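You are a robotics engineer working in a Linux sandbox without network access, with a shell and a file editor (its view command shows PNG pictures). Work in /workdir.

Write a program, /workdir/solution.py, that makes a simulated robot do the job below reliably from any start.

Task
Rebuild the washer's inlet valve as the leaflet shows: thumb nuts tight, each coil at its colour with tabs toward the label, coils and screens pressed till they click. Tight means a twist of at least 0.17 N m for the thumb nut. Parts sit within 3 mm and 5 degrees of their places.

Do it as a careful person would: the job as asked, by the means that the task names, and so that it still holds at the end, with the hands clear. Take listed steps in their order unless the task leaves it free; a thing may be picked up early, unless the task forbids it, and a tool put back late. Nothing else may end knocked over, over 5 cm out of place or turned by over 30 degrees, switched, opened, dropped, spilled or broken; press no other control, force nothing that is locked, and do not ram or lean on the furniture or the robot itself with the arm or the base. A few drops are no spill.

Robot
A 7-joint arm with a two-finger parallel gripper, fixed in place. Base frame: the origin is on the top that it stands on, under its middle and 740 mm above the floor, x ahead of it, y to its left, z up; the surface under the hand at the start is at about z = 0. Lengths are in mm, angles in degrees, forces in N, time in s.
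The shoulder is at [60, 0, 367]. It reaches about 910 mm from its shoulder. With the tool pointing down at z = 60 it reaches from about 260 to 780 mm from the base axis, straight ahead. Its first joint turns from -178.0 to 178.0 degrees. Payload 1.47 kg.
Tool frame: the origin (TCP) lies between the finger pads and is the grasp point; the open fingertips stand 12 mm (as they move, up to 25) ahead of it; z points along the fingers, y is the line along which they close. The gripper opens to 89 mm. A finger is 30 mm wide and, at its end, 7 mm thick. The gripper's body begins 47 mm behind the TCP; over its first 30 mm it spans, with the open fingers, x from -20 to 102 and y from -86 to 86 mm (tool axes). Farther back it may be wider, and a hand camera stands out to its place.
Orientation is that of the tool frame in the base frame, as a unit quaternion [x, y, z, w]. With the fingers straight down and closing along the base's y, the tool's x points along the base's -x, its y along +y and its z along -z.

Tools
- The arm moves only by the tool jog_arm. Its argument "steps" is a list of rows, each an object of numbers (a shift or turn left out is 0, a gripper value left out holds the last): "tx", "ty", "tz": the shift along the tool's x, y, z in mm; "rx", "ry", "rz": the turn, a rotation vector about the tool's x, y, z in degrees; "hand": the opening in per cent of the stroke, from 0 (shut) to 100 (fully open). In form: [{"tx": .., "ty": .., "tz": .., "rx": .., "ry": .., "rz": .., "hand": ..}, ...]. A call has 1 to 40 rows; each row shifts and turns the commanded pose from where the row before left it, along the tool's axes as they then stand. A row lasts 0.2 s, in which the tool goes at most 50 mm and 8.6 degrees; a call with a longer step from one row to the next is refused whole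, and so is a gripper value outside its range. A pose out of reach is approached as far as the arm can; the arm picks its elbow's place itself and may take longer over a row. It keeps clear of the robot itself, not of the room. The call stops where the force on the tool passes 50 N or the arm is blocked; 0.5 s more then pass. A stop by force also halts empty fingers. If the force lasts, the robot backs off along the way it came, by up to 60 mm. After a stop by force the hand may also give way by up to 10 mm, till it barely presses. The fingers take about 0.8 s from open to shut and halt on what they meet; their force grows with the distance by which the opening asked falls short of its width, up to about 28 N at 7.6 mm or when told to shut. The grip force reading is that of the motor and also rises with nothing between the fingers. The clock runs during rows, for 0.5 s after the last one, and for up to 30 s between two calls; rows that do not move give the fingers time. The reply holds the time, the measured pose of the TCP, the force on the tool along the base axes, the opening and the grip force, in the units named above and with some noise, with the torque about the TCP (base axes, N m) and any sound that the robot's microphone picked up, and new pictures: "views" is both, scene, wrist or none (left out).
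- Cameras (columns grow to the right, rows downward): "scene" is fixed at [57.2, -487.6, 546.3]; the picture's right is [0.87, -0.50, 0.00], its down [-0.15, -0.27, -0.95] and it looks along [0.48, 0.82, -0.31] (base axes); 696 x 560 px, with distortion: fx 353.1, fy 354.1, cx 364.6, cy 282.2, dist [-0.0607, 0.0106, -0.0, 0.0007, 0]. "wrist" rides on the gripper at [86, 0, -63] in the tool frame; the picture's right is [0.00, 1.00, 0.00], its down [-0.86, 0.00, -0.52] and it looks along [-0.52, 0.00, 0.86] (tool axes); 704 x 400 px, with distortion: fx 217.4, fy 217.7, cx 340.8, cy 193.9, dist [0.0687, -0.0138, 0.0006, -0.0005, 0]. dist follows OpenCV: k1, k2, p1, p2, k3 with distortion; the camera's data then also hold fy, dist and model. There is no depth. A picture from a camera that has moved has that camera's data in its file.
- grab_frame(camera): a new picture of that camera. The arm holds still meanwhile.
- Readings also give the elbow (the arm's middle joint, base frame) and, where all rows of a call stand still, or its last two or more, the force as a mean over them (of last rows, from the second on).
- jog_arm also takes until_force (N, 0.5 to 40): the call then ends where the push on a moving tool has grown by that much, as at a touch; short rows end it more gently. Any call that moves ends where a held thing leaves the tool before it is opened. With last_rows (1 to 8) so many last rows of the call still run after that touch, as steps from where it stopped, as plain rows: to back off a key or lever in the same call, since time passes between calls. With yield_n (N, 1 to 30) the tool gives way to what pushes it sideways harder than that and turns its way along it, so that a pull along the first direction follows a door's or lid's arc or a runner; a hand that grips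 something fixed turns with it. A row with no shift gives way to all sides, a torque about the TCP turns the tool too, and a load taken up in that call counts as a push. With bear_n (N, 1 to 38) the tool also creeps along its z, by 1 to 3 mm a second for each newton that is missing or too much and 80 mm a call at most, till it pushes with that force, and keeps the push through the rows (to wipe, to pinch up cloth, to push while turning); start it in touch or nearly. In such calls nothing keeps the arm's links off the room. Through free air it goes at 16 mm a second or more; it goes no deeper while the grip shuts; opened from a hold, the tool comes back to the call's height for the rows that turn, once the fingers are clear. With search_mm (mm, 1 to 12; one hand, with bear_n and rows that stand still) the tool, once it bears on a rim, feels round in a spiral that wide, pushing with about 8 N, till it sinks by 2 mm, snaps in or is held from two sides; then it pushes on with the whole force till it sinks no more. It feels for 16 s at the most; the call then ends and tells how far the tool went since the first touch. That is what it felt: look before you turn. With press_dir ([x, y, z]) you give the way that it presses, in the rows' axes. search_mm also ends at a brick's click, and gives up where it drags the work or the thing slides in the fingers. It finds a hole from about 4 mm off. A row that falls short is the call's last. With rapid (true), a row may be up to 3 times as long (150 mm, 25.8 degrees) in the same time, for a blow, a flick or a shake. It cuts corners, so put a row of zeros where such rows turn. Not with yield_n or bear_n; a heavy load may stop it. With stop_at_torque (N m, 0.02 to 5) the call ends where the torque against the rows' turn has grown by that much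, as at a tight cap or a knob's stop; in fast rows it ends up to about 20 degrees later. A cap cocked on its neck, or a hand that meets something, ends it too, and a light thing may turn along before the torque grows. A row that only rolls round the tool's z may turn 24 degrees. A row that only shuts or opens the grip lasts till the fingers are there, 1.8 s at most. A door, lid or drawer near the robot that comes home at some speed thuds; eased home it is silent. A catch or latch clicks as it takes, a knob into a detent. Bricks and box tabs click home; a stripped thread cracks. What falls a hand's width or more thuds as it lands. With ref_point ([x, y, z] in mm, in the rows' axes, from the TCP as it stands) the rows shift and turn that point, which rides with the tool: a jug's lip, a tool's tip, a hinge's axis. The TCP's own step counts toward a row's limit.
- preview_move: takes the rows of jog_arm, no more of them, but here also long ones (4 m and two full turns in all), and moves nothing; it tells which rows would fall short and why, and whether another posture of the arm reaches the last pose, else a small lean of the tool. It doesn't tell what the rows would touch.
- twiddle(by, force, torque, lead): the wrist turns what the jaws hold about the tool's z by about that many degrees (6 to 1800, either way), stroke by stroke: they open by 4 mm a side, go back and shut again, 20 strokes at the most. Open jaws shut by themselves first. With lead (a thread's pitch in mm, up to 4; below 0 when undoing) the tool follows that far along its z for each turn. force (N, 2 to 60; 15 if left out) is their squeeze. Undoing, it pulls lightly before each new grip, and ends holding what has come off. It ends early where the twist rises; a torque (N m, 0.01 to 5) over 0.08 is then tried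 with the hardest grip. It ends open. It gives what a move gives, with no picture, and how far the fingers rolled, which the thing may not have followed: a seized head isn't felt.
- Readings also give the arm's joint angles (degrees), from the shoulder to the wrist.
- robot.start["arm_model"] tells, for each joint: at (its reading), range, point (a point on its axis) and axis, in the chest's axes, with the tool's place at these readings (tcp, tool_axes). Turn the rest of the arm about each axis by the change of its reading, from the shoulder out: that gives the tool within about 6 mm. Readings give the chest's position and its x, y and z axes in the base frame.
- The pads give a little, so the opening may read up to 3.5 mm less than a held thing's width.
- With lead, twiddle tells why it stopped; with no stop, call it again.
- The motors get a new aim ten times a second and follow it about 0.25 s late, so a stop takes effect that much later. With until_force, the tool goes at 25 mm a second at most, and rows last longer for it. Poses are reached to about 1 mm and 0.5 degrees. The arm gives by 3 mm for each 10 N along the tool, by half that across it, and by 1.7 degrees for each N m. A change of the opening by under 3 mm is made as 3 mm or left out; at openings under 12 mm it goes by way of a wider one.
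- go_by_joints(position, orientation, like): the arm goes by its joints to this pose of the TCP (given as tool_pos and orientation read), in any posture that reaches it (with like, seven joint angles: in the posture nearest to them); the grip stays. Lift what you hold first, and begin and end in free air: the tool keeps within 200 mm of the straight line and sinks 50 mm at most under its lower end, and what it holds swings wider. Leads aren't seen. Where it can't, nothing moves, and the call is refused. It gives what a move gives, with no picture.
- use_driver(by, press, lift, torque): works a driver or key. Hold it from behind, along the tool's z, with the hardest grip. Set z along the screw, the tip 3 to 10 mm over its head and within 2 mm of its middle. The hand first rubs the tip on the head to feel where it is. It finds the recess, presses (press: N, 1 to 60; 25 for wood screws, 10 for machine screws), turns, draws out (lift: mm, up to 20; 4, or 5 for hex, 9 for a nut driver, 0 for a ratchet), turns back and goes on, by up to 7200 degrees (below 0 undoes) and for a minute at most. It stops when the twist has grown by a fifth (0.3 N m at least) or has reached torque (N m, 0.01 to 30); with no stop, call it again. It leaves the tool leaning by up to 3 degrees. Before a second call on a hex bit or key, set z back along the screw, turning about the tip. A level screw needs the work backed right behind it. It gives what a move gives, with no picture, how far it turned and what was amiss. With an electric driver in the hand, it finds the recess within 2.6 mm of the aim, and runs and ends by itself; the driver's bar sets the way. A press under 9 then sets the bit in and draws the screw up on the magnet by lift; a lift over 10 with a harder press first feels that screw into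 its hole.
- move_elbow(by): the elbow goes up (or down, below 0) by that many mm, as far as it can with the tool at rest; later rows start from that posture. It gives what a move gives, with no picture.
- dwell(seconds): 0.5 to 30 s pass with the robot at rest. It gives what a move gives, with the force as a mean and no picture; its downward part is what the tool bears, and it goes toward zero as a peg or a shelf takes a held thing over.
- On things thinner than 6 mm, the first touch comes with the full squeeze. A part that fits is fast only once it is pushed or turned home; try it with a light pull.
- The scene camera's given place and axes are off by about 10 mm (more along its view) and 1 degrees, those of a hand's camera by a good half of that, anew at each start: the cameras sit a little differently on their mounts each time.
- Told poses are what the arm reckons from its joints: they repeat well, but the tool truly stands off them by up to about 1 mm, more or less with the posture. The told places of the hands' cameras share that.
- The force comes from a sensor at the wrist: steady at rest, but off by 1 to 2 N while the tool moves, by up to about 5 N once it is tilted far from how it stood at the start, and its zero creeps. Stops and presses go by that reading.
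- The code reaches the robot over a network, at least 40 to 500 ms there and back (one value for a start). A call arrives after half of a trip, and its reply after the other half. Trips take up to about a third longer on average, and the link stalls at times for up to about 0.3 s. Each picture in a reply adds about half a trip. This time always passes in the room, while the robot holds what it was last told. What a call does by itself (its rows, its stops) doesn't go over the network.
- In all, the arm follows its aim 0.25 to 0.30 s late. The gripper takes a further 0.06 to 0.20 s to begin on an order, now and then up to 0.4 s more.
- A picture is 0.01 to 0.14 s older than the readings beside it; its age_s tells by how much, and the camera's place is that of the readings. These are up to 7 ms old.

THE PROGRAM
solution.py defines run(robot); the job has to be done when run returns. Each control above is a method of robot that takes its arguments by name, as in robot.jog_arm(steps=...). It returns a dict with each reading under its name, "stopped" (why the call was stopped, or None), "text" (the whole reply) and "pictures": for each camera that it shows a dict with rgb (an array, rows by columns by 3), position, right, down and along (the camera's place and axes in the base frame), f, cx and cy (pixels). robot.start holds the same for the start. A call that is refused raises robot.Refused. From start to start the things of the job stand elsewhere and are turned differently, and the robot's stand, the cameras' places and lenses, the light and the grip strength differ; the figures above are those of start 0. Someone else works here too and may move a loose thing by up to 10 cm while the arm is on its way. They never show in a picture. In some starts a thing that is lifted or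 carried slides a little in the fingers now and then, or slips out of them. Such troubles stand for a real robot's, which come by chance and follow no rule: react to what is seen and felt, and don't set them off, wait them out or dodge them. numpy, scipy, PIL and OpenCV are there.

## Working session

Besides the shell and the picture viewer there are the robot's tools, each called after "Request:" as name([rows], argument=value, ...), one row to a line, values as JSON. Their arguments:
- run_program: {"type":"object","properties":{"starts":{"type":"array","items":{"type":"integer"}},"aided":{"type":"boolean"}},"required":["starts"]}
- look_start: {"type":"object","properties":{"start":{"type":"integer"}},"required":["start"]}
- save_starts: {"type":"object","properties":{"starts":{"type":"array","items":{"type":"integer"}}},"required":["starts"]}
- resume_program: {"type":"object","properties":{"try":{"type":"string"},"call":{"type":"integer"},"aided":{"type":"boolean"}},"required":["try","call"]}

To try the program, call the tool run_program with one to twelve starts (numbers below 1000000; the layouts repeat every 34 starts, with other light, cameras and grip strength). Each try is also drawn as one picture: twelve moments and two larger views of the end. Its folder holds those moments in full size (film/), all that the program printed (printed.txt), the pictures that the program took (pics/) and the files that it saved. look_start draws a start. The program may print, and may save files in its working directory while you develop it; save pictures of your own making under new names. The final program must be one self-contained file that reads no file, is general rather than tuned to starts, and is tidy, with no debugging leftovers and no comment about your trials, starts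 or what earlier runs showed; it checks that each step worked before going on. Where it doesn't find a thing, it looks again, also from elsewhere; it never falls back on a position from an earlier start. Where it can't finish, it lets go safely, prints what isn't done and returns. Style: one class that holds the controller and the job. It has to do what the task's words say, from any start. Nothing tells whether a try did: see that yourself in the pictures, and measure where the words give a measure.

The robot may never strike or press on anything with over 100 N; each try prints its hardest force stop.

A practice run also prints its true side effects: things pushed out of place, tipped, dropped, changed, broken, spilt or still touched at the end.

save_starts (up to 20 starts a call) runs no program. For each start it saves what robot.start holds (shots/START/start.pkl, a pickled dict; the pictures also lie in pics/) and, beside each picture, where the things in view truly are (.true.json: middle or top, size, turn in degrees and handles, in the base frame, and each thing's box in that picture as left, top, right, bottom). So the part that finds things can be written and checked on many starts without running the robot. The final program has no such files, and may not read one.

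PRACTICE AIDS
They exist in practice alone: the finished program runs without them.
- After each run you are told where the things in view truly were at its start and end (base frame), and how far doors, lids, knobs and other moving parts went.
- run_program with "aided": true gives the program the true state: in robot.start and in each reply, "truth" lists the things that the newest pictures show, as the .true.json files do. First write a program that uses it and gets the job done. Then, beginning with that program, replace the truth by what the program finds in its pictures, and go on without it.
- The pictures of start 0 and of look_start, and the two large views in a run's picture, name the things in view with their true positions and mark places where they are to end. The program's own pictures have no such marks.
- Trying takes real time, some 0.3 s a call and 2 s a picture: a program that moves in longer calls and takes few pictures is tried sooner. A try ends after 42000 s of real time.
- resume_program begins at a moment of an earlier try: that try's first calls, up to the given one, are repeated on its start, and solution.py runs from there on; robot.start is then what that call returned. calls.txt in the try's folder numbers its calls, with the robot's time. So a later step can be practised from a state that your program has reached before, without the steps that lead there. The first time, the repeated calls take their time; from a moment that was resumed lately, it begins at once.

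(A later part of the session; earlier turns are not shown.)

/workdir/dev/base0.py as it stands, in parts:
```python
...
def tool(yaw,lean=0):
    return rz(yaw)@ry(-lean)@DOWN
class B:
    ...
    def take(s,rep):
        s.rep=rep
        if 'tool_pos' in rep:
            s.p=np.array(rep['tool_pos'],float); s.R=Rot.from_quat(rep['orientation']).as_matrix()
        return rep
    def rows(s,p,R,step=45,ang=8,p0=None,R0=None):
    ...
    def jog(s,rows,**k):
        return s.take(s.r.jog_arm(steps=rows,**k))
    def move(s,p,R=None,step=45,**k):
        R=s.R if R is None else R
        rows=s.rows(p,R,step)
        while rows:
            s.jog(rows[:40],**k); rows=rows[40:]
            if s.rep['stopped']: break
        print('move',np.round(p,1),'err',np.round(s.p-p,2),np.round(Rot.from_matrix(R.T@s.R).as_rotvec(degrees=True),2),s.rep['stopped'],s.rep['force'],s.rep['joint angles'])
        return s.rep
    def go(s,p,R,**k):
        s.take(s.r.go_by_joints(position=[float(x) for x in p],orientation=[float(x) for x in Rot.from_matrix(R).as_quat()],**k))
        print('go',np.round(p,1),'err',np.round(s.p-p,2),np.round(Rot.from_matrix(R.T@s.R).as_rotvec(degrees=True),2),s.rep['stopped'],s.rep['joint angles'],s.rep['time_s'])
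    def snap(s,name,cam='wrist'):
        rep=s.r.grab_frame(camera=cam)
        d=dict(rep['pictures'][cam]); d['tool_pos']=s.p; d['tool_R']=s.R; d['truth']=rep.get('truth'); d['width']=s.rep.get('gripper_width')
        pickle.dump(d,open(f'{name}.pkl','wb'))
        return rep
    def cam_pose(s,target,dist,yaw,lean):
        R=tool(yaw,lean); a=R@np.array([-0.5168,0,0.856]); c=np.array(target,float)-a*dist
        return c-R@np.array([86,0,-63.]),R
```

View /workdir/tmp/a.png

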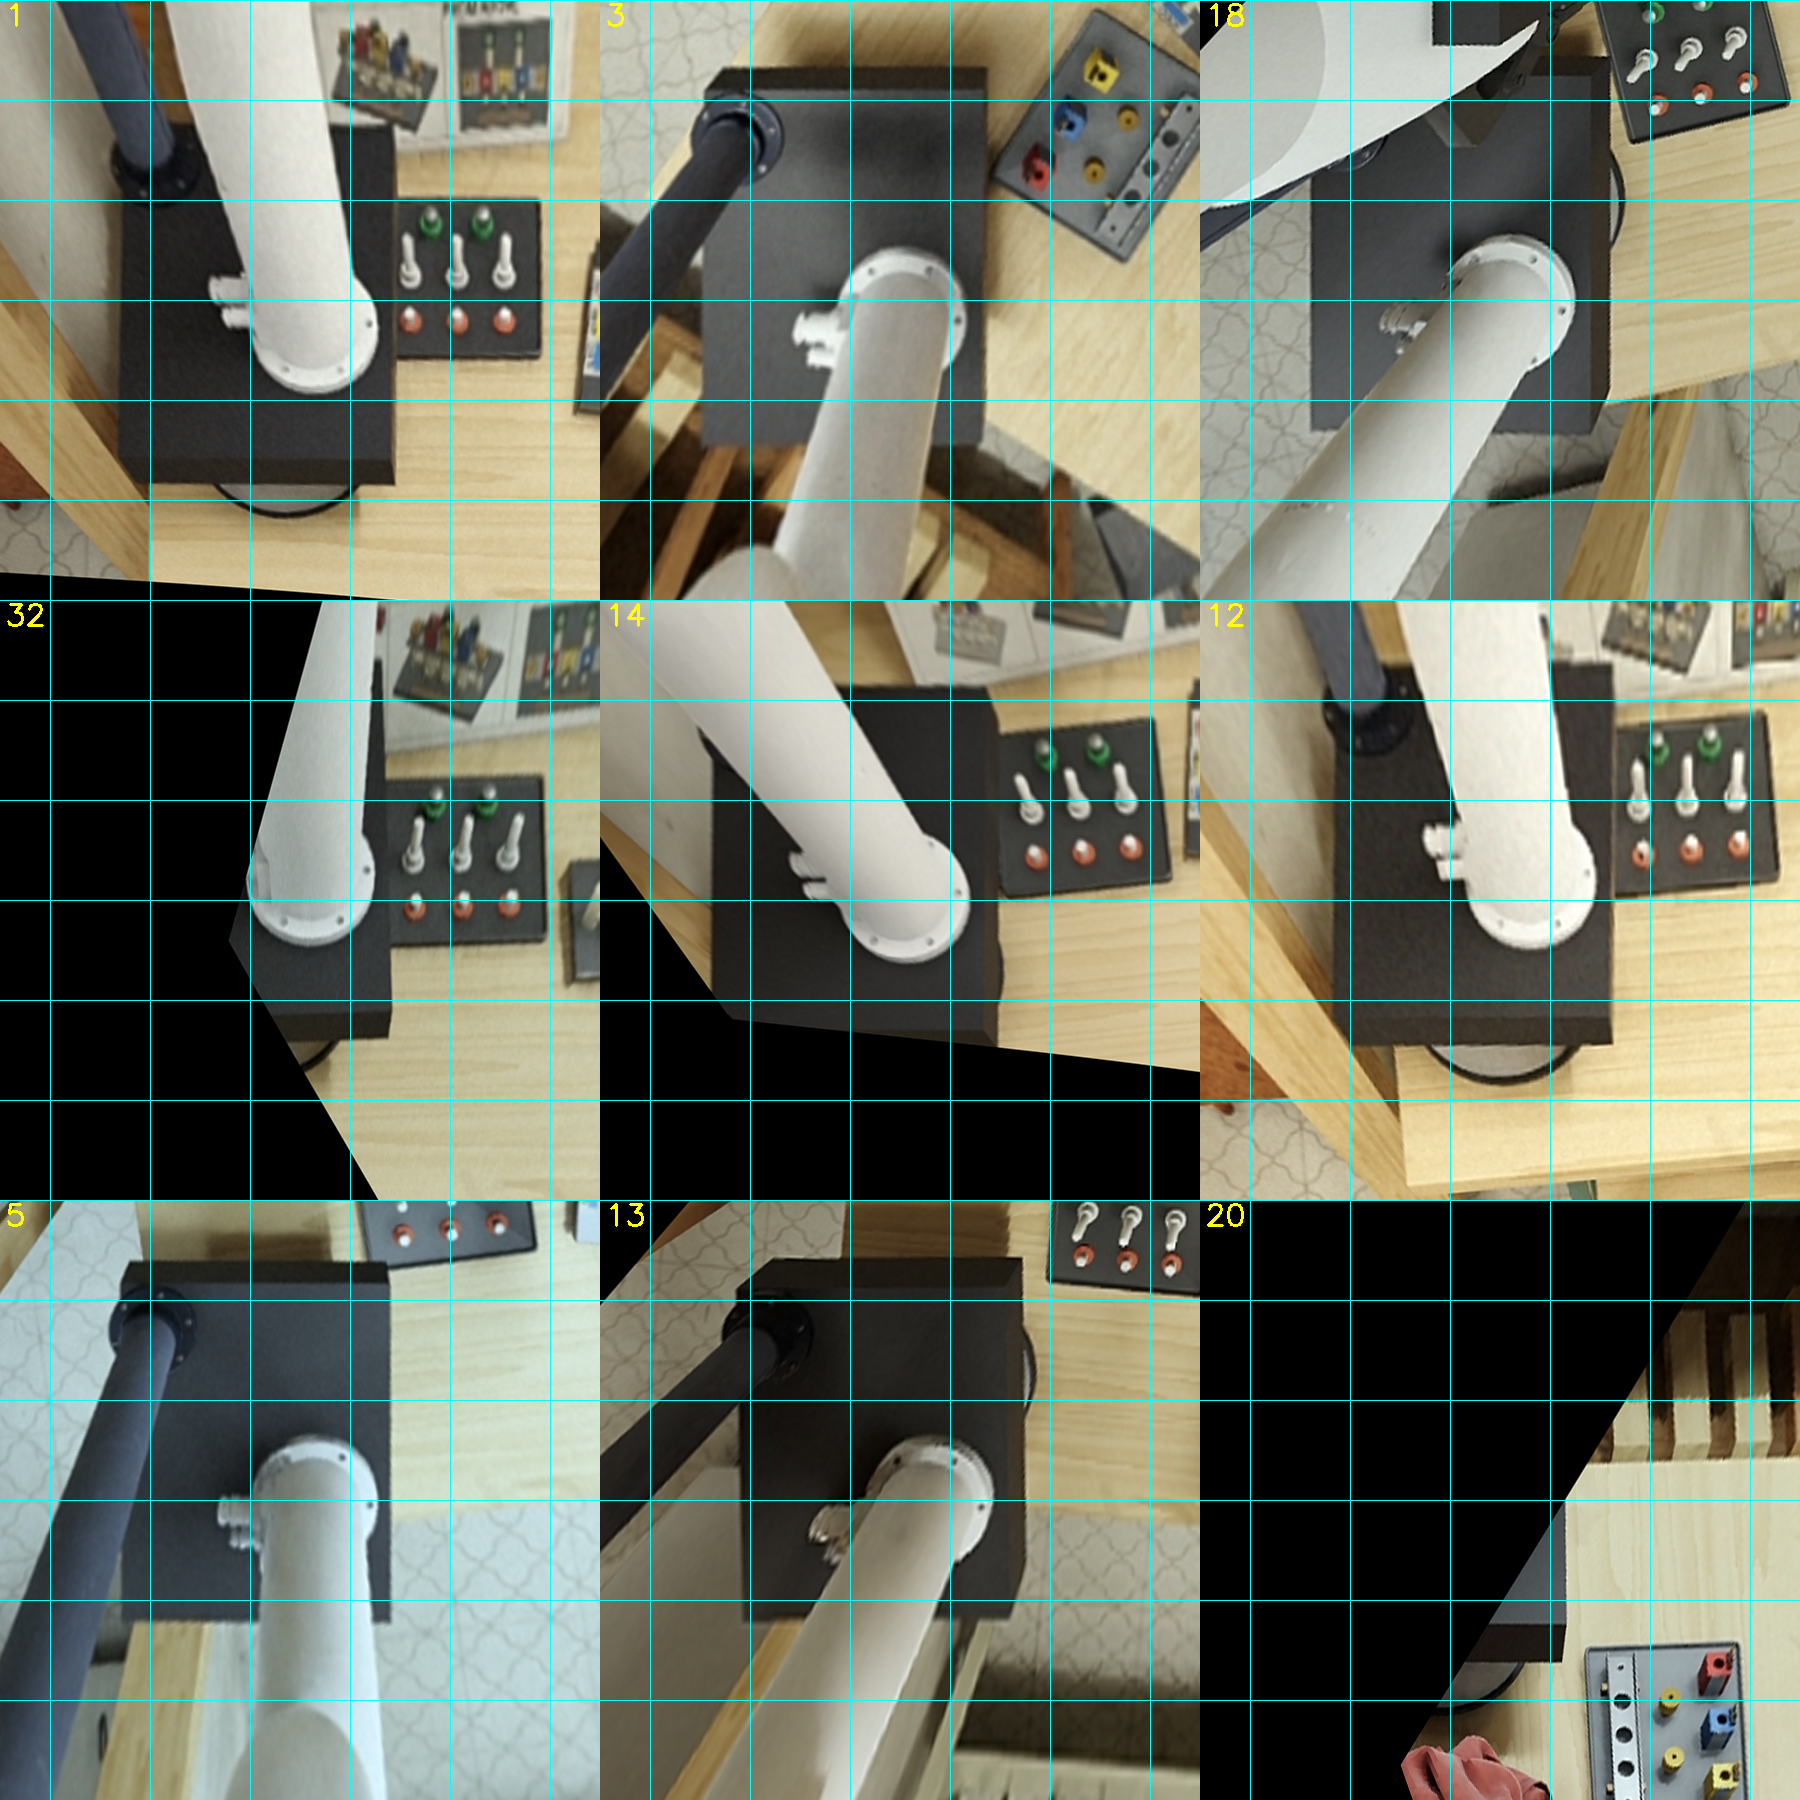

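```bash
cd /workdir && cat > dev/base1.py <<'E'
class K(B):
    def __init__(s,robot):
        super().__init__(robot)
        m=robot.start.get('arm_model')
        s.q0=np.radians(m['at']); s.lim=np.radians(m['range']); s.pt=np.array(m['point'])+[0,0,367]; s.ax=np.array(m['axis']); s.ax/=np.linalg.norm(s.ax,axis=1)[:,None]
        s.tcp=np.array(m['tcp'])+[0,0,367]; s.tR=Rot.from_matrix(np.array(m['tool_axes']).T).as_matrix()
    def fk(s,q):
        R=np.eye(3);t=np.zeros(3);P=[];A=[]
        for i in range(7):
            P.append(R@s.pt[i]+t);A.append(R@s.ax[i])
            Ri=cv2.Rodrigues(s.ax[i]*(q[i]-s.q0[i]))[0]
            t=t+R@(s.pt[i]-Ri@s.pt[i]);R=R@Ri
        return R@s.tcp+t,R@s.tR,np.array(P),np.array(A)
    def ik(s,p,R):
        w=np.array(p)-R[:,2]*247; az=np.arctan2(w[1],w[0]-60)
        yaw=np.arctan2(R[1,0],R[0,0]); 
        q=np.array([az,-0.5,0,2.0,0,1.0,0]); 
        _,Rq,_,A=s.fk(q); q[6]=(-(yaw-np.arctan2(Rq[1,0],Rq[0,0]))+np.pi)%(2*np.pi)-np.pi
        free=[0,1,3,4,5,6]
        for _ in range(60):
            pq,Rq,P,A=s.fk(q); e=np.r_[p-pq,200*cv2.Rodrigues(R@Rq.T)[0].ravel()]
            if np.linalg.norm(e)<0.05: break
            J=np.vstack([np.cross(A,pq-P).T,200*A.T])[:,free]
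            d=np.linalg.solve(J.T@J+25*np.eye(6),J.T@e); q[free]+=d*min(1,0.4/np.abs(d).max())
        q[6]=(q[6]+np.pi)%(2*np.pi)-np.pi
        return np.degrees(q),np.linalg.norm(e)
    def goto(s,p,R):
        q,e=s.ik(np.array(p,float),R); print(' ik',np.round(q,1),round(e,2))
        try: s.go(p,R,like=[float(x) for x in q]); return True
        except s.r.Refused as x: print('REFUSED',x); return False
E
cat dev/base0.py dev/base1.py > solution.py; cat >> solution.py <<'E'
def run(robot):
    b=K(robot)
    b.move(b.p+[0,0,50])
    R=tool(160,0); P=np.array([430,-250,120.])
    b.goto(P+[0,0,150],R); print(b.rep['text']); print(b.rep.keys())
    b.goto(P,R)
    for i in range(3): b.jog([{}]); print('zero',b.p,b.rep['orientation'],b.rep['time_s'])
    for i in range(4): b.move(P,R)
    for d in (0.2,0.2,0.2,0.2,-0.2,-0.2,-0.2,-0.2,1,-1): b.jog([{'tx':d}]); print('tx',d,b.p)
    b.take(robot.dwell(seconds=2)); print('dwell',b.p)
    for h in (100,70,50,40,30,20,12,0):
        b.jog([{'hand':h}]); b.move([P[0],P[1],28],R)
        b.jog([{'tz':1}]*35,until_force=2); print('TOUCH',h,b.rep['gripper_width'],b.p,b.rep['force'],b.rep['stopped'],b.rep['time_s'])
        if h==0: print(b.rep['text'])
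        b.move([P[0],P[1],40],R)
        if h in (100,40,12,0): b.snap(f'hand{h}')
    b.move([P[0],P[1],170],R); b.jog([{'hand':100}])
    for T,lean in (([146,115,25],0),([146,115,25],15),([146,115,25],25),([145,170,45],20)):
        Rt=tool(180,lean); T=np.array(T,float); A=T-Rt[:,2]*150+[60,0,0]
        rep=robot.preview_move(steps=b.rows(A,Rt,1e3,400)+b.rows(T,Rt,20,400,A,Rt)); print(T,lean,rep)
    k=0
    for yw,lean,dist in ((180,-28,150),(180,0,150),(120,-28,150),(70,0,150),(20,0,150),(70,-28,150),(-120,-28,150),(-70,0,150),(-120,10,170),(110,15,170),(180,-28,230),(90,0,230)):
        p,R=b.cam_pose([512,-87,40],dist,yw,lean)
        if b.goto(p+[0,0,30],R): b.move(p,R); b.snap(f'valve{k}'); b.move(p+[0,0,30],R)
        k+=1
E
```

```text
(no output)
```

Request:
run_program(starts=[19], aided=true)

```text
start 19: the program ran to its end; ended at 155 s after 111 calls; force stops 0; side effects: none; picture: runs/005_start19/film.png
truly, at the start (base frame, mm): inlet valve body middle [512.0, -87.0, 23.0], turned -160.0 degrees; diaphragm middle [268.0, 72.0, 4.0], turned -40.0 degrees; guide tube middle [303.0, 114.0, 18.0], turned -40.0 degrees; diaphragm middle [310.0, 36.0, 4.0], turned -40.0 degrees; guide tube middle [345.0, 79.0, 18.0], turned -40.0 degrees; diaphragm middle [352.0, 1.0, 4.0], turned -40.0 degrees; guide tube middle [388.0, 43.0, 18.0], turned -40.0 degrees; retainer plate middle [758.0, -180.0, 10.0], turned -35.0 degrees; thumb nut middle [698.0, -205.0, 6.0], turned -35.0 degrees; thumb nut middle [755.0, -246.0, 6.0], turned -35.0 degrees; red coil middle [748.0, -308.0, 16.0], turned -35.0 degrees; yellow coil middle [642.0, -233.0, 16.0], turned -35.0 degrees; blue coil middle [695.0, -270.0, 16.0], turned -35.0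 degrees; inlet screen middle [358.0, 140.0, 9.0], turned -40.0 degrees; inlet screen middle [404.0, 101.0, 9.0], turned -40.0 degrees; inlet valve leaflet middle [499.0, 274.0, 125.0], turned -36.0 degrees
truly, at the end (base frame, mm): inlet valve body middle [512.0, -87.0, 23.0], turned -160.0 degrees; diaphragm middle [268.0, 72.0, 4.0], turned -40.0 degrees; guide tube middle [303.0, 114.0, 18.0], turned -40.0 degrees; diaphragm middle [310.0, 36.0, 4.0], turned -40.0 degrees; guide tube middle [345.0, 79.0, 18.0], turned -40.0 degrees; diaphragm middle [352.0, 1.0, 4.0], turned -40.0 degrees; guide tube middle [388.0, 43.0, 18.0], turned -40.0 degrees; retainer plate middle [758.0, -180.0, 10.0], turned -35.0 degrees; thumb nut middle [698.0, -205.0, 6.0], turned -35.0 degrees; thumb nut middle [755.0, -246.0, 6.0], turned -35.0 degrees; red coil middle [748.0, -308.0, 16.0], turned -35.0 degrees; yellow coil middle [642.0, -233.0, 16.0], turned -35.0 degrees; blue coil middle [695.0, -270.0, 16.0], turned -35.0 degrees; inlet screen middle [358.0, 140.0, 9.0], turned -40.0 degrees; inlet screen middle [404.0, 101.0, 9.0], turned -40.0 degrees; coil tray middle [727.0, -225.0, -1.0], turned -35.0 degrees
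2.9 -120.1   93.8] err [ 0.3  -0.53  0.24] [-0.44 -0.08 -0.21] None [-0.1, 0.1, -0.3] [-26.9, 23.7, 3.5, 131.5, 53.8, 33.2, -132.0]
move [ 492.9 -120.1  123.8] err [-0.5   0.57  0.14] [ 0.28 -0.02  0.07] None [-0.3, 0.2, 0.2] [-26.3, 18.9, 2.0, 132.5, 49.7, 36.9, -127.0]
 ik [ -11.8   17.8    0.   129.8    0.    32.4 -121.8] 0.0
go [514.9 -95.  135.4] err [0.2  0.07 0.  ] [ 0.09 -0.07  0.05] None [-11.6, 17.9, -0.2, 129.6, 0.0, 32.6, -121.7] 131.5
move [514.9 -95.  105.4] err [-0.1  -0.33  0.  ] [0.07 0.09 0.05] None [0.0, 0.1, 0.0] [-11.8, 22.3, 0.0, 129.7, 0.1, 28.2, -121.7]
move [514.9 -95.  135.4] err [-0.7   0.27 -0.4 ] [-0.07 -0.09  0.05] None [-0.1, 0.1, -0.3] [-11.9, 17.7, 0.1, 130.0, -0.1, 32.1, -121.6]
 ik [ -5.9  18.1   0.  125.1 -13.8  41.8 -55.2] 0.0
go [520.1 -73.  150.9] err [-0.08 -0.19  0.26] [0.05 0.08 0.28] None [-4.6, 18.0, -1.3, 125.2, -13.0, 41.7, -55.5] 136.4
move [520.1 -73.  120.9] err [0.12 0.01 0.26] [-0.16  0.12 -0.37] None [0.3, 0.1, 0.2] [-4.6, 22.0, -1.6, 125.5, -14.1, 37.3, -54.8]
move [520.1 -73.  150.9] err [-0.28 -0.19 -0.14] [-0.01  0.18  0.18] None [0.3, 0.5, 0.1] [-4.8, 18.1, -1.2, 125.2, -13.1, 41.5, -55.6]
 ik [-17.8  22.3   0.  118.3  15.5  49.7  41. ] 0.0
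go [ 519.9 -108.8  149.2] err [-0.22 -0.15 -0.03] [ 0.2  -0.15  0.01] None [-15.8, 22.3, -2.2, 118.4, 16.8, 49.9, 40.0] 141.7
move [ 519.9 -108.8  119.2] err [0.88 0.05 0.07] [-0.35  0.25  0.18] None [0.0, -0.4, -0.5] [-15.5, 26.2, -2.1, 118.3, 17.2, 46.3, 39.6]
move [ 519.9 -108.8  149.2] err [-0.92  0.25 -0.53] [ 0.33  0.04 -0.  ] None [0.1, 0.3, -0.3] [-15.6, 22.1, -2.4, 118.7, 17.0, 49.5, 39.9]
 ik [ -4.7  -4.    0.  154.5  54.5   2.7 -58.7] 0.01
go [478.2 -87.  203.6] err [-0.26 -0.2  -0.54] [ 0.03  0.02 -0.11] None [-7.3, -3.9, 2.6, 154.3, 55.4, 2.9, -59.5] 147.0
move [478.2 -87.  173.6] err [0.54 0.2  1.06] [0.11 0.13 0.03] None [0.3, 0.0, 0.0] [-4.2, 3.4, 2.0, 148.4, 85.8, 1.0, -87.8]
move [478.2 -87.  203.6] err [-0.16  0.4  -0.84] [-0.14 -0.12  0.08] None [0.3, 0.0, -0.2] [-5.7, -3.9, 1.1, 154.5, 54.4, 2.6, -58.3]
 ik [-14.8   9.6   0.  127.2   0.   43.2  75.2] 0.0
go [ 512.  -119.9  203.9] err [ 0.3  -0.34 -0.38] [-0.08 -0.08 -0.32] None [-12.4, 9.7, -2.5, 127.0, 0.7, 43.4, 74.3] 152.9
move [ 512.  -119.9  173.9] err [0.3  0.26 0.72] [-0.08 -0.08  0.16] None [0.1, -0.1, 0.1] [-12.3, 13.2, -2.6, 128.1, 1.0, 38.9, 74.6]
move [ 512.  -119.9  203.9] err [-1.3   0.16 -0.18] [ 0.16 -0.    0.16] None [0.6, 0.2, -0.4] [-12.1, 9.3, -2.8, 127.7, 0.7, 42.8, 74.8]
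```

```bash
cd /workdir/runs/005_start19; head -c 9500 printed.txt | grep -v '^move \[ 430. -250.   [24][80]' | cut -c1-900
```

```text
move [482.8 228.2 308.8] err [ 0.1 -0.3 -0.2] [0. 0. 0.] None [-0.2, -0.2, 0.1] [4.9, 3.4, 23.9, 116.5, -1.5, 60.4, -150.5]
 ik [-34.   -0.5   0.  127.4   0.   53.1 -14. ] 0.0
go [ 430. -250.  270.] err [-0.4 -0.8 -0.3] [0.13 0.09 0.04] None [-24.1, -0.4, -10.1, 127.4, 0.1, 53.0, -14.3] 4.7
time_s: 4.7
tool_pos: [429.6, -250.8, 269.7]
orientation: [0.985, -0.174, 0.001, -0.001]
force: [0.0, 0.1, 0.3]
wrist_torque: [-0.01, 0.0, 0.0]
gripper_width: 88.7
finger_force: 0.0
joint angles: [-24.1, -0.4, -10.1, 127.4, 0.1, 53.0, -14.3]
elbow: [101.0, -28.9, 660.1]
chest position: [0.0, 0.1, 367.1]
chest axes: [[1.0, 0.0, 0.0], [0.0, 1.0, 0.0], [0.0, 0.0, 1.0]]
dict_keys(['stopped', 'text', 'time_s', 'tool_pos', 'orientation', 'force', 'wrist_torque', 'gripper_width', 'finger_force', 'joint angles', 'elbow', 'chest position', 'chest axes', 'truth', 'pictures'])
 ik [-34.   17.6   0.  133.8   0.   28.6 -14. ] 0.0
go [ 430. -250.  120.] err [-0.2  0.3 -0.8] [-0.13 -0.09  0.04] None [-33.3, 17.7, -0.6, 133.8, 0.1, 28.5, -14.0] 6.2
zero [ 430.  -249.9  120.1] [0.985, -0.174, 0.0, 0.001] 7.2
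zero [ 430.  -249.9  120. ] [0.985, -0.174, 0.0, 0.001] 8.2
zero [ 430.  -249.9  120. ] [0.985, -0.174, 0.0, 0.001] 9.2
move [ 430. -250.  120.] err [0.  0.1 0. ] [-0.11  0.02  0.04] None [-0.1, 0.0, 0.3] [-33.4, 17.6, -0.6, 133.9, 0.1, 28.4, -14.1]
move [ 430. -250.  120.] err [0.2 0.2 0. ] [ 0.34 -0.06  0.04] None [-0.2, 0.0, 0.1] [-33.8, 17.7, -0.3, 133.7, 0.9, 28.8, -14.9]
move [ 430. -250.  120.] err [ 0.  -0.8 -0.1] [-0.11  0.02  0.04] None [-0.1, 0.1, 0.3] [-33.5, 17.7, -0.6, 133.8, 0.2, 28.5, -14.2]
move [ 430. -250.  120.] err [ 0.1  0.3 -0.4] [-0.11  0.02  0.04] None [-0.1, 0.0, 0.3] [-33.3, 17.6, -0.6, 133.9, 0.1, 28.4, -14.1]
tx 0.2 [ 430.1 -249.8  119.6]
tx 0.2 [ 430.1 -249.8  119.6]
tx 0.2 [ 430.1 -249.8  119.6]
tx 0.2 [ 430.1 -249.8  119.6]
tx -0.2 [ 430.1 -249.8  119.6]
tx -0.2 [ 430.1 -249.8  119.6]
tx -0.2 [ 430.1 -249.8  119.6]
tx -0.2 [ 430.1 -249.8  119.6]
tx 1 [ 430.1 -249.8  119.6]
tx -1 [ 430.1 -249.8  119.6]
dwell [ 430.1 -249.8  119.6]
TOUCH 100 88.7 [ 430.2 -249.5    4.7] [-0.1, 0.2, 0.4] stopped in row 25: the force on the tool changed by as much as was asked; the commanded pose now lies on the row's line, as far along as the tool got 34.0
TOUCH 70 61.9 [ 429.5 -250.2   13.5] [0.0, 0.1, 0.7] stopped in row 17: the force on the tool changed by as much as was asked; the commanded pose now lies on the row's line, as far along as the tool got 43.5
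TOUCH 50 44.8 [ 430.5 -250.2   16.3] [-0.3, 0.1, 0.8] stopped in row 14: the force on the tool changed by as much as was asked; the commanded pose now lies on the row's line, as far along as the tool got 50.5
TOUCH 40 36.0 [ 430.4 -250.2   17.3] [-0.1, -0.1, 0.3] stopped in row 12: the force on the tool changed by as much as was asked; the commanded pose now lies on the row's line, as far along as the tool got 57.0
TOUCH 30 26.8 [ 431.1 -250.3   17.6] [-0.2, -0.1, 0.4] stopped in row 13: the force on the tool changed by as much as was asked; the commanded pose now lies on the row's line, as far along as the tool got 64.0
TOUCH 20 18.0 [ 430. -250.   18.] [-0.3, -0.1, 0.3] stopped in row 12: the force on the tool changed by as much as was asked; the commanded pose now lies on the row's line, as far along as the tool got 70.6
TOUCH 12 10.8 [ 430.4 -250.3   17.9] [-0.2, -0.1, 0.3] stopped in row 12: the force on the tool changed by as much as was asked; the commanded pose now lies on the row's line, as far along as the tool got 77.2
TOUCH 0 0.0 [ 430.  -249.8   17.2] [-0.1, 0.0, 0.2] stopped in row 13: the force on the tool changed by as much as was asked; the commanded pose now lies on the row's line, as far along as the tool got 84.2
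time_s: 84.2
tool_pos: [430.0, -249.8, 17.2]
orientation: [0.985, -0.175, -0.001, -0.003]
force: [-0.1, 0.0, 0.2]
wrist_torque: [-0.01, 0.0, 0.0]
gripper_width: 0.0
finger_force: 22.6
joint angles: [-33.8, 35.1, -0.2, 130.5, 1.5, 14.8, -15.3]
elbow: [235.8, -118.0, 576.9]
joints allow a turn about the tool's z of: [240.0, -210.0]
chest position: [0.0, 0.1, 367.1]
chest axes: [[1.0, 0.0, 0.0], [0.0, 1.0, 0.0], [0.0, 0.0, 1.0]]
stopped in row 13: the force on the tool changed by as much as was asked; the commanded pose now lies on the row's line, as far along as the tool got
move [ 430. -250.  170.] err [-0.1 -0.2  0.1] [ 0.    0.   -0.08] None [-0.4, -0.2, 0.1] [-32.2, 10.3, -1.8, 133.1, 0.6, 36.5, -14.6]
[146. 115.  25.] 0 {'stopped': None, 'text': "would fall short: row 3, 4, 5, 6, 7, 8, 9, 10 (row 3: the arm would meet the robot's body; short by 10.0 mm and 0.0 degrees; no clear posture reaches the last pose from here; it does with the tool turned by [0.0, 15.0, 0.0] degrees about the base axes)", 'would fall short': "row 3, 4, 5, 6, 7, 8, 9, 10 (row 3: the arm would meet the robot's body; short by 10.0 mm and 0.0 degrees; no clear posture reaches the last pose from here; it does with the tool turned by [0.0, 15.0, 0.0] degrees about the base axes)", 'truth': [{'name': 'inlet valve body', 'centre': [512.0, -87.0, 23.0], 'size': [200.0, 134.0, 61.0], 'yaw': -160.0, 'tilt': 0, 'foot_top_z': [-7.0, 54.0]}, {'name': 'diaphragm', 'centre': [268.0, 72.0, 4.0], 'size': [24.0, 24.0, 13.0], 'yaw': -40.0, 'tilt': 0, 'foot_top_z': [-2.0, 11.0]}, {'name': 'guide tube', 'centre': [303.0, 114.0, 18.
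[146. 115.  25.] 15 {'stopped': None, 'text': 'every row is in reach', 'every row is in reach': '', 'truth': [{'name': 'inlet valve body', '
```

```bash
cd /workdir; grep -a -A0 '^\[14' runs/005_start19/printed.txt | cut -c1-330; cat dev/base0.py dev/base1.py > solution.py; cat >> solution.py <<'E'
def run(robot):
    b=K(robot)
    R=tool(160,0); P=np.array([430,-250,120.])
    b.goto(P+[0,0,150],R)
    b.goto(P,R)
    C=P.copy()
    def rep(tag):
        pk,Rk,_,_=b.fk(np.radians(b.rep['joint angles']))
        print(tag,'cmd',np.round(C-P,2),'err',np.round(b.p-C,2),np.round(Rot.from_matrix(R.T@b.R).as_rotvec(degrees=True),2),b.rep['joint angles'],b.rep['time_s'],np.round(pk-b.p,1))
    def sh(d,n=1,z=0,**k):
        d=np.array(d,float); t=R.T@d
        b.jog([dict(tx=t[0],ty=t[1],tz=t[2])]*n+[{}]*z,**k); C[:]+=d*n; rep(f'{d}x{n}+{z} {k}')
    sh([0,0,0])
    for i in range(8): sh([0.4,0,0])
    for i in range(4): sh([0,-0.7,0])
    for i in range(3): sh([0,0,-5],z=1)
    for i in range(3): sh([0,0,-1],5,z=1)
    for i in range(3): sh([0,0,-2],5,z=1,until_force=5)
    for i in range(2): sh([0,0,30],z=2)
    for i in range(2): sh([0,0,-20],z=2,until_force=5)
    for i in range(2): sh([30,0,0],z=2)
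    for d in ([0,0,0],[0.3,0,0],[0.3,0,0],[0,0.5,0],[0,0,-3],[0,0,-3],[2,2,0]):
        C+=d; b.go(C,R,like=b.rep['joint angles']); sh([0,0,0])
    sh([0,0,-20],z=2)
    for i in range(3): sh([0,0,0],n=3,bear_n=5); print(b.rep['stopped'],b.rep['force'])
    print(b.rep['text'])
    sh([0,0,0],n=10,bear_n=5); print(b.rep['text'])
    sh([0,0,20],z=2)
E
```

```text
[146. 115.  25.] 0 {'stopped': None, 'text': "would fall short: row 3, 4, 5, 6, 7, 8, 9, 10 (row 3: the arm would meet the robot's body; short by 10.0 mm and 0.0 degrees; no clear posture reaches the last pose from here; it does with the tool turned by [0.0, 15.0, 0.0] degrees about the base axes)", 'would fall short': "row 3, 4
[146. 115.  25.] 15 {'stopped': None, 'text': 'every row is in reach', 'every row is in reach': '', 'truth': [{'name': 'inlet valve body', 'centre': [512.0, -87.0, 23.0], 'size': [200.0, 134.0, 61.0], 'yaw': -160.0, 'tilt': 0, 'foot_top_z': [-7.0, 54.0]}, {'name': 'diaphragm', 'centre': [268.0, 72.0, 4.0], 'size': [24.0, 24.0, 1
[146. 115.  25.] 25 {'stopped': None, 'text': 'every row is in reach', 'every row is in reach': '', 'truth': [{'name': 'inlet valve body', 'centre': [512.0, -87.0, 23.0], 'size': [200.0, 134.0, 61.0], 'yaw': -160.0, 'tilt': 0, 'foot_top_z': [-7.0, 54.0]}, {'name': 'diaphragm', 'centre': [268.0, 72.0, 4.0], 'size': [24.0, 24.0, 1
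[145. 170.  45.] 20 {'stopped': None, 'text': 'every row is in reach', 'every row is in reach': '', 'truth': [{'name': 'inlet valve body', 'centre': [512.0, -87.0, 23.0], 'size': [200.0, 134.0, 61.0], 'yaw': -160.0, 'tilt': 0, 'foot_top_z': [-7.0, 54.0]}, {'name': 'diaphragm', 'centre': [268.0, 72.0, 4.0], 'size': [24.0, 24.0, 1
```

Request:
run_program(starts=[19], aided=true)

```text
start 19: the program ran to its end; ended at 67 s after 50 calls; force stops 0; side effects: none; picture: runs/006_start19/film.png
truly, at the start (base frame, mm): inlet valve body middle [512.0, -87.0, 23.0], turned -160.0 degrees; diaphragm middle [268.0, 72.0, 4.0], turned -40.0 degrees; guide tube middle [303.0, 114.0, 18.0], turned -40.0 degrees; diaphragm middle [310.0, 36.0, 4.0], turned -40.0 degrees; guide tube middle [345.0, 79.0, 18.0], turned -40.0 degrees; diaphragm middle [352.0, 1.0, 4.0], turned -40.0 degrees; guide tube middle [388.0, 43.0, 18.0], turned -40.0 degrees; retainer plate middle [758.0, -180.0, 10.0], turned -35.0 degrees; thumb nut middle [698.0, -205.0, 6.0], turned -35.0 degrees; thumb nut middle [755.0, -246.0, 6.0], turned -35.0 degrees; red coil middle [748.0, -308.0, 16.0], turned -35.0 degrees; yellow coil middle [642.0, -233.0, 16.0], turned -35.0 degrees; blue coil middle [695.0, -270.0, 16.0], turned -35.0 degrees; inlet screen middle [358.0, 140.0, 9.0], turned -40.0 degrees; inlet screen middle [404.0, 101.0, 9.0], turned -40.0 degrees; inlet valve leaflet middle [499.0, 274.0, 125.0], turned -36.0 degrees
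truly, at the end (base frame, mm): inlet valve body middle [512.0, -87.0, 23.0], turned -160.0 degrees; diaphragm middle [268.0, 72.0, 4.0], turned -40.0 degrees; guide tube middle [303.0, 114.0, 18.0], turned -40.0 degrees; diaphragm middle [310.0, 36.0, 4.0], turned -40.0 degrees; guide tube middle [345.0, 79.0, 18.0], turned -40.0 degrees; diaphragm middle [352.0, 1.0, 4.0], turned -40.0 degrees; guide tube middle [388.0, 43.0, 18.0], turned -40.0 degrees; retainer plate middle [758.0, -180.0, 10.0], turned -35.0 degrees; thumb nut middle [698.0, -205.0, 6.0], turned -35.0 degrees; thumb nut middle [755.0, -246.0, 6.0], turned -35.0 degrees; red coil middle [748.0, -308.0, 16.0], turned -35.0 degrees; yellow coil middle [642.0, -233.0, 16.0], turned -35.0 degrees; blue coil middle [695.0, -270.0, 16.0], turned -35.0 degrees; inlet screen middle [358.0, 140.0, 9.0], turned -40.0 degrees; inlet screen middle [404.0, 101.0, 9.0], turned -40.0 degrees; coil tray middle [727.0, -225.0, -1.0], turned -35.0 degrees
-0.1 -0.4]
go [ 493.8 -252.3   74. ] err [ 0.   0.2 -0.5] [ 0.09 -0.13  0.04] None [-29.6, 31.8, -0.5, 120.6, 0.8, 27.6, -10.7] 54.5
[0. 0. 0.]x1+0 {} cmd [ 63.8  -2.3 -46. ] err [ 0.1  0.1 -0.2] [ 0.11 -0.02  0.04] [-29.6, 31.8, -0.6, 120.7, 0.8, 27.6, -10.7] 55.5 [-0.5 -0.3 -0.4]
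go [ 495.8 -250.3   74. ] err [ 0.3 -0.  -0.2] [ 0.09 -0.13  0.04] None [-29.3, 31.9, -0.5, 120.4, 0.7, 27.7, -10.4] 56.5
[0. 0. 0.]x1+0 {} cmd [ 65.8  -0.3 -46. ] err [ 0.3 -0.2 -0.1] [ 0.11 -0.02  0.04] [-29.3, 31.9, -0.5, 120.4, 0.7, 27.7, -10.4] 57.5 [0.6 0.3 0. ]
[  0.   0. -20.]x1+2 {} cmd [ 65.8  -0.3 -66. ] err [-0.1 -0.1 -0.2] [ 0.11 -0.02  0.04] [-29.3, 34.8, -0.5, 119.9, 0.8, 25.3, -10.5] 58.9 [0.5 0.3 0.5]
[0. 0. 0.]x3+0 {'bear_n': 5} cmd [ 65.8  -0.3 -66. ] err [ 0.  -0.1 -6.3] [ 0.09 -0.13  0.04] [-29.3, 35.8, -0.5, 119.6, 0.9, 24.6, -10.5] 60.3 [0.6 0.1 0.2]
None [-0.3, 0.0, 0.1]
[0. 0. 0.]x3+0 {'bear_n': 5} cmd [ 65.8  -0.3 -66. ] err [ -0.2  -0.  -12.3] [ 0.11 -0.02  0.04] [-29.3, 36.7, -0.5, 119.4, 0.9, 23.9, -10.5] 61.7 [0.6 0.1 0.3]
None [-0.2, 0.1, 0.1]
[0. 0. 0.]x3+0 {'bear_n': 5} cmd [ 65.8  -0.3 -66. ] err [  0.1  -0.  -18.7] [ 0.11 -0.02  0.04] [-29.3, 37.7, -0.5, 119.1, 0.9, 23.3, -10.5] 63.1 [-0.1  0.2  0.2]
None [-0.3, 0.1, 0.2]
time_s: 63.1
tool_pos: [495.9, -250.3, 35.3]
orientation: [0.985, -0.174, 0.0, -0.001]
force: [-0.3, 0.1, 0.2]
mean force: [-0.14, -0.11, 0.19]
wrist_torque: [-0.02, -0.05, 0.01]
gripper_width: 88.7
finger_force: 0.0
joint angles: [-29.3, 37.7, -0.5, 119.1, 0.9, 23.3, -10.5]
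elbow: [252.0, -109.0, 567.0]
joints allow a turn about the tool's z of: [230.0, -210.0]
chest position: [0.0, 0.1, 367.1]
chest axes: [[1.0, 0.0, 0.0], [0.0, 1.0, 0.0], [0.0, 0.0, 1.0]]
[0. 0. 0.]x10+0 {'bear_n': 5} cmd [ 65.8  -0.3 -66. ] err [  0.    0.3 -38.9] [ 0.11 -0.02  0.04] [-29.4, 40.9, -0.4, 118.1, 1.0, 21.0, -10.5] 65.9 [ 0.2 -0.2  0.2]
time_s: 65.9
tool_pos: [495.8, -250.0, 15.1]
orientation: [0.985, -0.174, 0.0, -0.001]
force: [-0.1, -0.1, 0.2]
mean force: [-0.11, -0.05, 0.08]
wrist_torque: [0.0, -0.01, 0.01]
gripper_width: 88.7
finger_force: 0.1
joint angles: [-29.4, 40.9, -0.4, 118.1, 1.0, 21.0, -10.5]
elbow: [262.1, -113.9, 554.1]
joints allow a turn about the tool's z of: [230.0, -210.0]
chest position: [0.0, 0.1, 367.1]
chest axes: [[1.0, 0.0, 0.0], [0.0, 1.0, 0.0], [0.0, 0.0, 1.0]]
[ 0.  0. 20.]x1+2 {} cmd [ 65.8  -0.3 -46. ] err [ -0.6   0.3 -38.9] [ 0.11 -0.02  0.04] [-29.3, 37.7, -0.5, 119.2, 1.0, 23.1, -10.5] 67.2 [ 0.6 -0.1  0.1]
```

```bash
cd /workdir; head -c 7500 runs/006*/printed.txt
```

```text
 ik [-34.   -0.5   0.  127.4   0.   53.1 -14. ] 0.0
go [ 430. -250.  270.] err [-0.4 -0.7  0.4] [-0.11  0.02  0.04] None [-22.2, -0.5, -11.9, 127.3, -0.2, 53.2, -13.9] 3.5
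 ik [-34.   17.6   0.  133.8   0.   28.6 -14. ] 0.0
go [ 430. -250.  120.] err [ 0.2 -0.1 -0.8] [ 0.09 -0.13  0.04] None [-33.5, 17.8, -0.5, 133.7, 0.4, 28.8, -14.3] 5.0
[0. 0. 0.]x1+0 {} cmd [0. 0. 0.] err [ 0.2 -0.3 -0.3] [ 0.11 -0.02  0.04] [-33.5, 17.6, -0.5, 133.7, 0.4, 28.7, -14.4] 6.0 [0.4 0.1 0.7]
[0.4 0.  0. ]x1+0 {} cmd [0.4 0.  0. ] err [-0.2 -0.3 -0.3] [ 0.11 -0.02  0.04] [-33.6, 17.7, -0.5, 133.7, 0.4, 28.7, -14.4] 7.0 [-0.4 -0.3 -0.1]
[0.4 0.  0. ]x1+0 {} cmd [0.8 0.  0. ] err [ 0.4 -0.3 -0.3] [ 0.11 -0.02  0.04] [-33.5, 17.8, -0.5, 133.5, 0.4, 28.7, -14.3] 8.0 [ 0.2 -0.4  0.2]
[0.4 0.  0. ]x1+0 {} cmd [1.2 0.  0. ] err [-0.1 -0.3 -0.3] [ 0.11 -0.02  0.04] [-33.5, 17.8, -0.5, 133.5, 0.4, 28.7, -14.3] 9.0 [ 0.3 -0.4  0.2]
[0.4 0.  0. ]x1+0 {} cmd [1.6 0.  0. ] err [-0.5 -0.3 -0.3] [ 0.11 -0.02  0.04] [-33.5, 17.8, -0.5, 133.5, 0.4, 28.7, -14.3] 10.0 [ 0.3 -0.4  0.2]
[0.4 0.  0. ]x1+0 {} cmd [2. 0. 0.] err [ 0.3 -0.4 -0.3] [ 0.11 -0.02  0.04] [-33.4, 17.9, -0.5, 133.3, 0.4, 28.8, -14.2] 11.0 [ 0.3 -0.1  0.3]
[0.4 0.  0. ]x1+0 {} cmd [2.4 0.  0. ] err [-0.2 -0.4 -0.3] [ 0.11 -0.02  0.04] [-33.4, 17.9, -0.5, 133.4, 0.4, 28.8, -14.2] 12.0 [-0.3  0.4 -0.2]
[0.4 0.  0. ]x1+0 {} cmd [2.8 0.  0. ] err [ 0.3 -0.4 -0.2] [ 0.11 -0.02  0.04] [-33.4, 18.0, -0.5, 133.2, 0.4, 28.9, -14.2] 13.0 [-0.5 -0.1 -0.1]
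[0.4 0.  0. ]x1+0 {} cmd [3.2 0.  0. ] err [-0.1 -0.5 -0.2] [ 0.11 -0.02  0.04] [-33.4, 18.0, -0.5, 133.2, 0.4, 28.9, -14.2] 14.0 [-0.5 -0.  -0.1]
[ 0.  -0.7  0. ]x1+0 {} cmd [ 3.2 -0.7  0. ] err [-0.3 -0.5 -0.5] [ 0.11 -0.02  0.04] [-33.5, 18.1, -0.5, 133.1, 0.4, 28.9, -14.3] 15.0 [-0.3 -0.3 -0.1]
[ 0.  -0.7  0. ]x1+0 {} cmd [ 3.2 -1.4  0. ] err [-0.3  0.2 -0.5] [ 0.11 -0.02  0.04] [-33.5, 18.1, -0.5, 133.1, 0.4, 28.9, -14.3] 16.1 [-0.3 -0.3 -0.1]
[ 0.  -0.7  0. ]x1+0 {} cmd [ 3.2 -2.1  0. ] err [-0.4 -0.3 -0.2] [ 0.11 -0.02  0.15] [-33.6, 18.2, -0.5, 132.9, 0.5, 28.9, -14.4] 17.1 [ 0.5 -0.4 -0.1]
[ 0.  -0.7  0. ]x1+0 {} cmd [ 3.2 -2.8  0. ] err [-0.3 -0.5 -0.3] [ 0.11 -0.02  0.04] [-33.6, 18.2, -0.5, 132.8, 0.5, 29.0, -14.5] 18.1 [0.8 0.3 0.4]
[ 0.  0. -5.]x1+1 {} cmd [ 3.2 -2.8 -5. ] err [-0.4 -0.6  0.5] [ 0.11 -0.02  0.04] [-33.6, 18.9, -0.5, 132.8, 0.5, 28.3, -14.5] 19.3 [0.8 0.3 0. ]
[ 0.  0. -5.]x1+1 {} cmd [  3.2  -2.8 -10. ] err [-0.2 -0.6  0.3] [ 0.09 -0.13  0.04] [-33.6, 19.7, -0.5, 132.8, 0.5, 27.6, -14.6] 20.5 [ 0.1  0.6 -0.1]
[ 0.  0. -5.]x1+1 {} cmd [  3.2  -2.8 -15. ] err [-0.1 -0.6  0.5] [ 0.11 -0.02  0.04] [-33.6, 20.5, -0.5, 132.7, 0.6, 26.8, -14.6] 21.7 [ 0.7  0.2 -0.1]
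[ 0.  0. -1.]x5+1 {} cmd [  3.2  -2.8 -20. ] err [-0.4 -0.5  0. ] [ 0.11 -0.02  0.04] [-33.6, 21.3, -0.5, 132.7, 0.6, 26.0, -14.6] 23.7 [0.7 0.2 0.2]
[ 0.  0. -1.]x5+1 {} cmd [  3.2  -2.8 -25. ] err [-0.4 -0.4  0.3] [ 0.11 -0.02  0.04] [-33.6, 22.1, -0.5, 132.7, 0.6, 25.3, -14.6] 25.7 [ 0.1  0.4 -0.5]
[ 0.  0. -1.]x5+1 {} cmd [  3.2  -2.8 -30. ] err [-0.4 -0.3 -0.1] [ 0.11 -0.02  0.04] [-33.6, 22.9, -0.5, 132.6, 0.6, 24.5, -14.6] 27.8 [0.5 0.  0.2]
[ 0.  0. -2.]x5+1 {'until_force': 5} cmd [  3.2  -2.8 -40. ] err [ 0.2 -0.5  0.1] [ 0.11 -0.02  0.04] [-33.6, 24.6, -0.5, 132.3, 0.7, 23.2, -14.6] 29.8 [-0.2  0.1 -0.2]
[ 0.  0. -2.]x5+1 {'until_force': 5} cmd [  3.2  -2.8 -50. ] err [ 0.4 -0.8 -0.3] [ 0.11 -0.02  0.04] [-33.6, 26.3, -0.5, 132.0, 0.8, 21.7, -14.7] 31.8 [0.1 0.  0.3]
[ 0.  0. -2.]x5+1 {'until_force': 5} cmd [  3.2  -2.8 -60. ] err [ 0.1 -0.4  0.4] [ 0.11 -0.02  0.04] [-33.6, 27.9, -0.5, 131.8, 0.8, 20.4, -14.7] 33.8 [-0.5  0.  -0.3]
[ 0.  0. 30.]x1+2 {} cmd [  3.2  -2.8 -30. ] err [-0.6 -0.4  0. ] [ 0.11 -0.02  0.04] [-33.5, 22.9, -0.7, 132.7, 0.8, 24.5, -14.7] 35.3 [-0.6 -0.2 -0.4]
[ 0.  0. 30.]x1+2 {} cmd [ 3.2 -2.8  0. ] err [-0.5 -0.7  0.3] [ 0.11 -0.02  0.15] [-33.4, 18.2, -0.9, 132.9, 0.7, 29.0, -14.7] 36.7 [-0.8 -0.5 -0.7]
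[  0.   0. -20.]x1+2 {'until_force': 5} cmd [  3.2  -2.8 -20. ] err [-0.1 -0.5  0.1] [ 0.11 -0.02  0.04] [-33.3, 21.3, -0.8, 132.7, 0.8, 26.0, -14.8] 38.7 [0.3 0.  0.1]
[  0.   0. -20.]x1+2 {'until_force': 5} cmd [  3.2  -2.8 -40. ] err [-0.1 -0.7  0.1] [ 0.11 -0.02  0.04] [-33.3, 24.6, -0.8, 132.3, 1.0, 23.1, -14.9] 40.7 [ 0.4 -0.1 -0. ]
[30.  0.  0.]x1+2 {} cmd [ 33.2  -2.8 -40. ] err [-0.4 -0.7 -0.1] [ 0.11 -0.02  0.04] [-31.5, 27.7, -0.7, 126.8, 0.8, 25.6, -12.8] 42.0 [-0.5 -0.4 -0.6]
[30.  0.  0.]x1+2 {} cmd [ 63.2  -2.8 -40. ] err [-0.1 -0.3 -0.3] [ 0.11 -0.02  0.04] [-29.7, 30.9, -0.6, 120.9, 0.7, 28.3, -10.8] 43.5 [-0.4 -0.  -0.5]
go [ 493.2 -252.8   80. ] err [-0.3 -0.3 -0.2] [ 0.11 -0.02  0.04] None [-29.8, 30.8, -0.6, 120.9, 0.7, 28.3, -10.8] 44.5
[0. 0. 0.]x1+0 {} cmd [ 63.2  -2.8 -40. ] err [-0.3 -0.3 -0.3] [ 0.11 -0.02  0.04] [-29.8, 30.8, -0.6, 120.9, 0.7, 28.3, -10.8] 45.5 [-0.2 -1.   0.4]
go [ 493.5 -252.8   80. ] err [ 0.3 -0.6  0. ] [ 0.11 -0.02  0.15] None [-29.7, 30.9, -0.6, 120.7, 0.7, 28.4, -10.8] 46.5
[0. 0. 0.]x1+0 {} cmd [ 63.5  -2.8 -40. ] err [ 0.4 -0.4 -0.1] [ 0.11 -0.02  0.04] [-29.7, 31.0, -0.6, 120.7, 0.7, 28.4, -10.8] 47.4 [-0.4 -0.3 -0.6]
go [ 493.8 -252.8   80. ] err [ 0.1 -0.4 -0.1] [ 0.11 -0.02  0.04] None [-29.7, 31.0, -0.6, 120.7, 0.7, 28.4, -10.8] 48.4
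[0. 0. 0.]x1+0 {} cmd [ 63.8  -2.8 -40. ] err [ 0.1 -0.4 -0.1] [ 0.11 -0.02  0.04] [-29.7, 31.0, -0.6, 120.7, 0.7, 28.4, -10.8] 49.4 [-0.4 -0.3 -0.6]
go [ 493.8 -252.3   80. ] err [ 0.1  0.1 -0.1] [ 0.11 -0.02  0.04] None [-29.6, 30.9, -0.6, 120.8, 0.7, 28.4, -10.7] 50.4
[0. 0. 0.]x1+0 {} cmd [ 63.8  -2.3 -40. ] err [ 0.1 -0.  -0.1] [ 0.11 -0.02  0.04] [-29.6, 30.9, -0.6, 120.8, 0.7, 28.4, -10.7] 51.4 [-0.3 -0.3 -0.2]
go [ 493.8 -252.3   77. ] err [ 0.4 -0.3  0.4] [ 0.11 -0.02  0.04] None [-29.6, 31.3, -0.6, 120.7, 0.7, 28.0, -10.7] 52.4
[0. 0. 0.]x1+0 {} cmd [ 63.8  -2.3 -43. ] err [ 0.1 -0.1  0.1] [ 0.11 -0.02  0.04] [-29.6, 31.3, -0.6, 120.8, 0.7, 28.0, -10.7] 53.4 [-0.6 -0.1 -0.4]
go [ 493.8 -252.3   74. ] err [ 0.   0.2 -0.5] [ 0.09 -0.13  0.04] None [-29.6, 31.8, -0.5, 120.6, 0.8, 27.6, -10.7] 54.5
[0. 0. 0.]x1+0 {} cmd [ 63.8  -2.3 -46. ] err [ 0.1  0.1 -0.2] [ 0.11 -0.02  0.04] [-29.6, 31.8, -0.6, 120.7, 0.8, 27.6, -10.7] 55.5 [-0.5 -0.3 -0.4]
go [ 495.8 -250.3   74. ] err [ 0.3 -0.  -0.2] [ 0.09 -0.13  0.04] None [-29.3, 31.9, -0.5, 120.4, 0.7, 27.7, -10.4] 56.5
[0. 0. 0.]x1+0 {} cmd [ 65.8  -0.3 -46. ] err [ 0.3 -0.2 -0.1] [ 0.11 -0.02  0.04] [-29.3, 31.9, -0.5, 120.4, 0.7, 27.7, -10.4] 57.5 [0.6 0.3 0. ]
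[  0.   0. -20.]x1+2 {} cmd [ 65.8  -0.3 -66. ] err [-0.1 -0.1 -0.2] [ 0.11 -0.02  0.04] [-29.3, 34.8, -0.5, 119.9, 0.8, 25.3, -10.5] 58.9 [0.5 0.3 0.5]
[0. 0. 0.]x3+0 {'bear_n': 5} cmd [ 65.8  -0.3 -66. ] err [ 0.  -0.1 -6.3] [ 0.09 -0.13  0.04] [-29.3, 35.8, -0.5, 119.6, 0.9, 24.6, -10.5] 60.3 [0.6 0.1 0.2]
None [-0.3, 0.0, 0.1]
[0. 0. 0.]x3+0 {'bear_n': 5} cmd [ 65.8  -0.3 -66. ] err [ -0.2  -0.  -12.3] [ 0.11 -0.02  0.04] [-29.3, 36.7, -0.5, 119.4, 0.9, 23.9, -10.5] 61.7 [0.6 0.1 0.3]
None [-0.2, 0.1, 0.1]
[0. 0. 0.]x3+0 {'bear_n': 5} cmd [ 65.8  -0.3 -66. ] err [  0.1  -0.  -18.7] [ 0.11 -0.02  0.04] [-29.3, 37.7, -0.5, 119.1, 0.9, 23.3, -10.5] 63.1 [-0.1  0.2  0.2]
None [-0.3, 0.1, 0.2]
time_s: 63.1
tool_pos: [495.9, -250.3, 35.3]
orientation: [0.985, -0.174, 0.0, -0.001]
force: [-0.3, 0.1, 0.2]
mean force: [-0.14, -0.11, 0.19]
wrist_torque: [-0.02, -0.05, 0.01]
gripper_width: 88.7
finger_force: 0.0
joint angles: [-29.3, 37.7, -0.5, 119.1, 0.9, 23.3, -10.5]
elb
```

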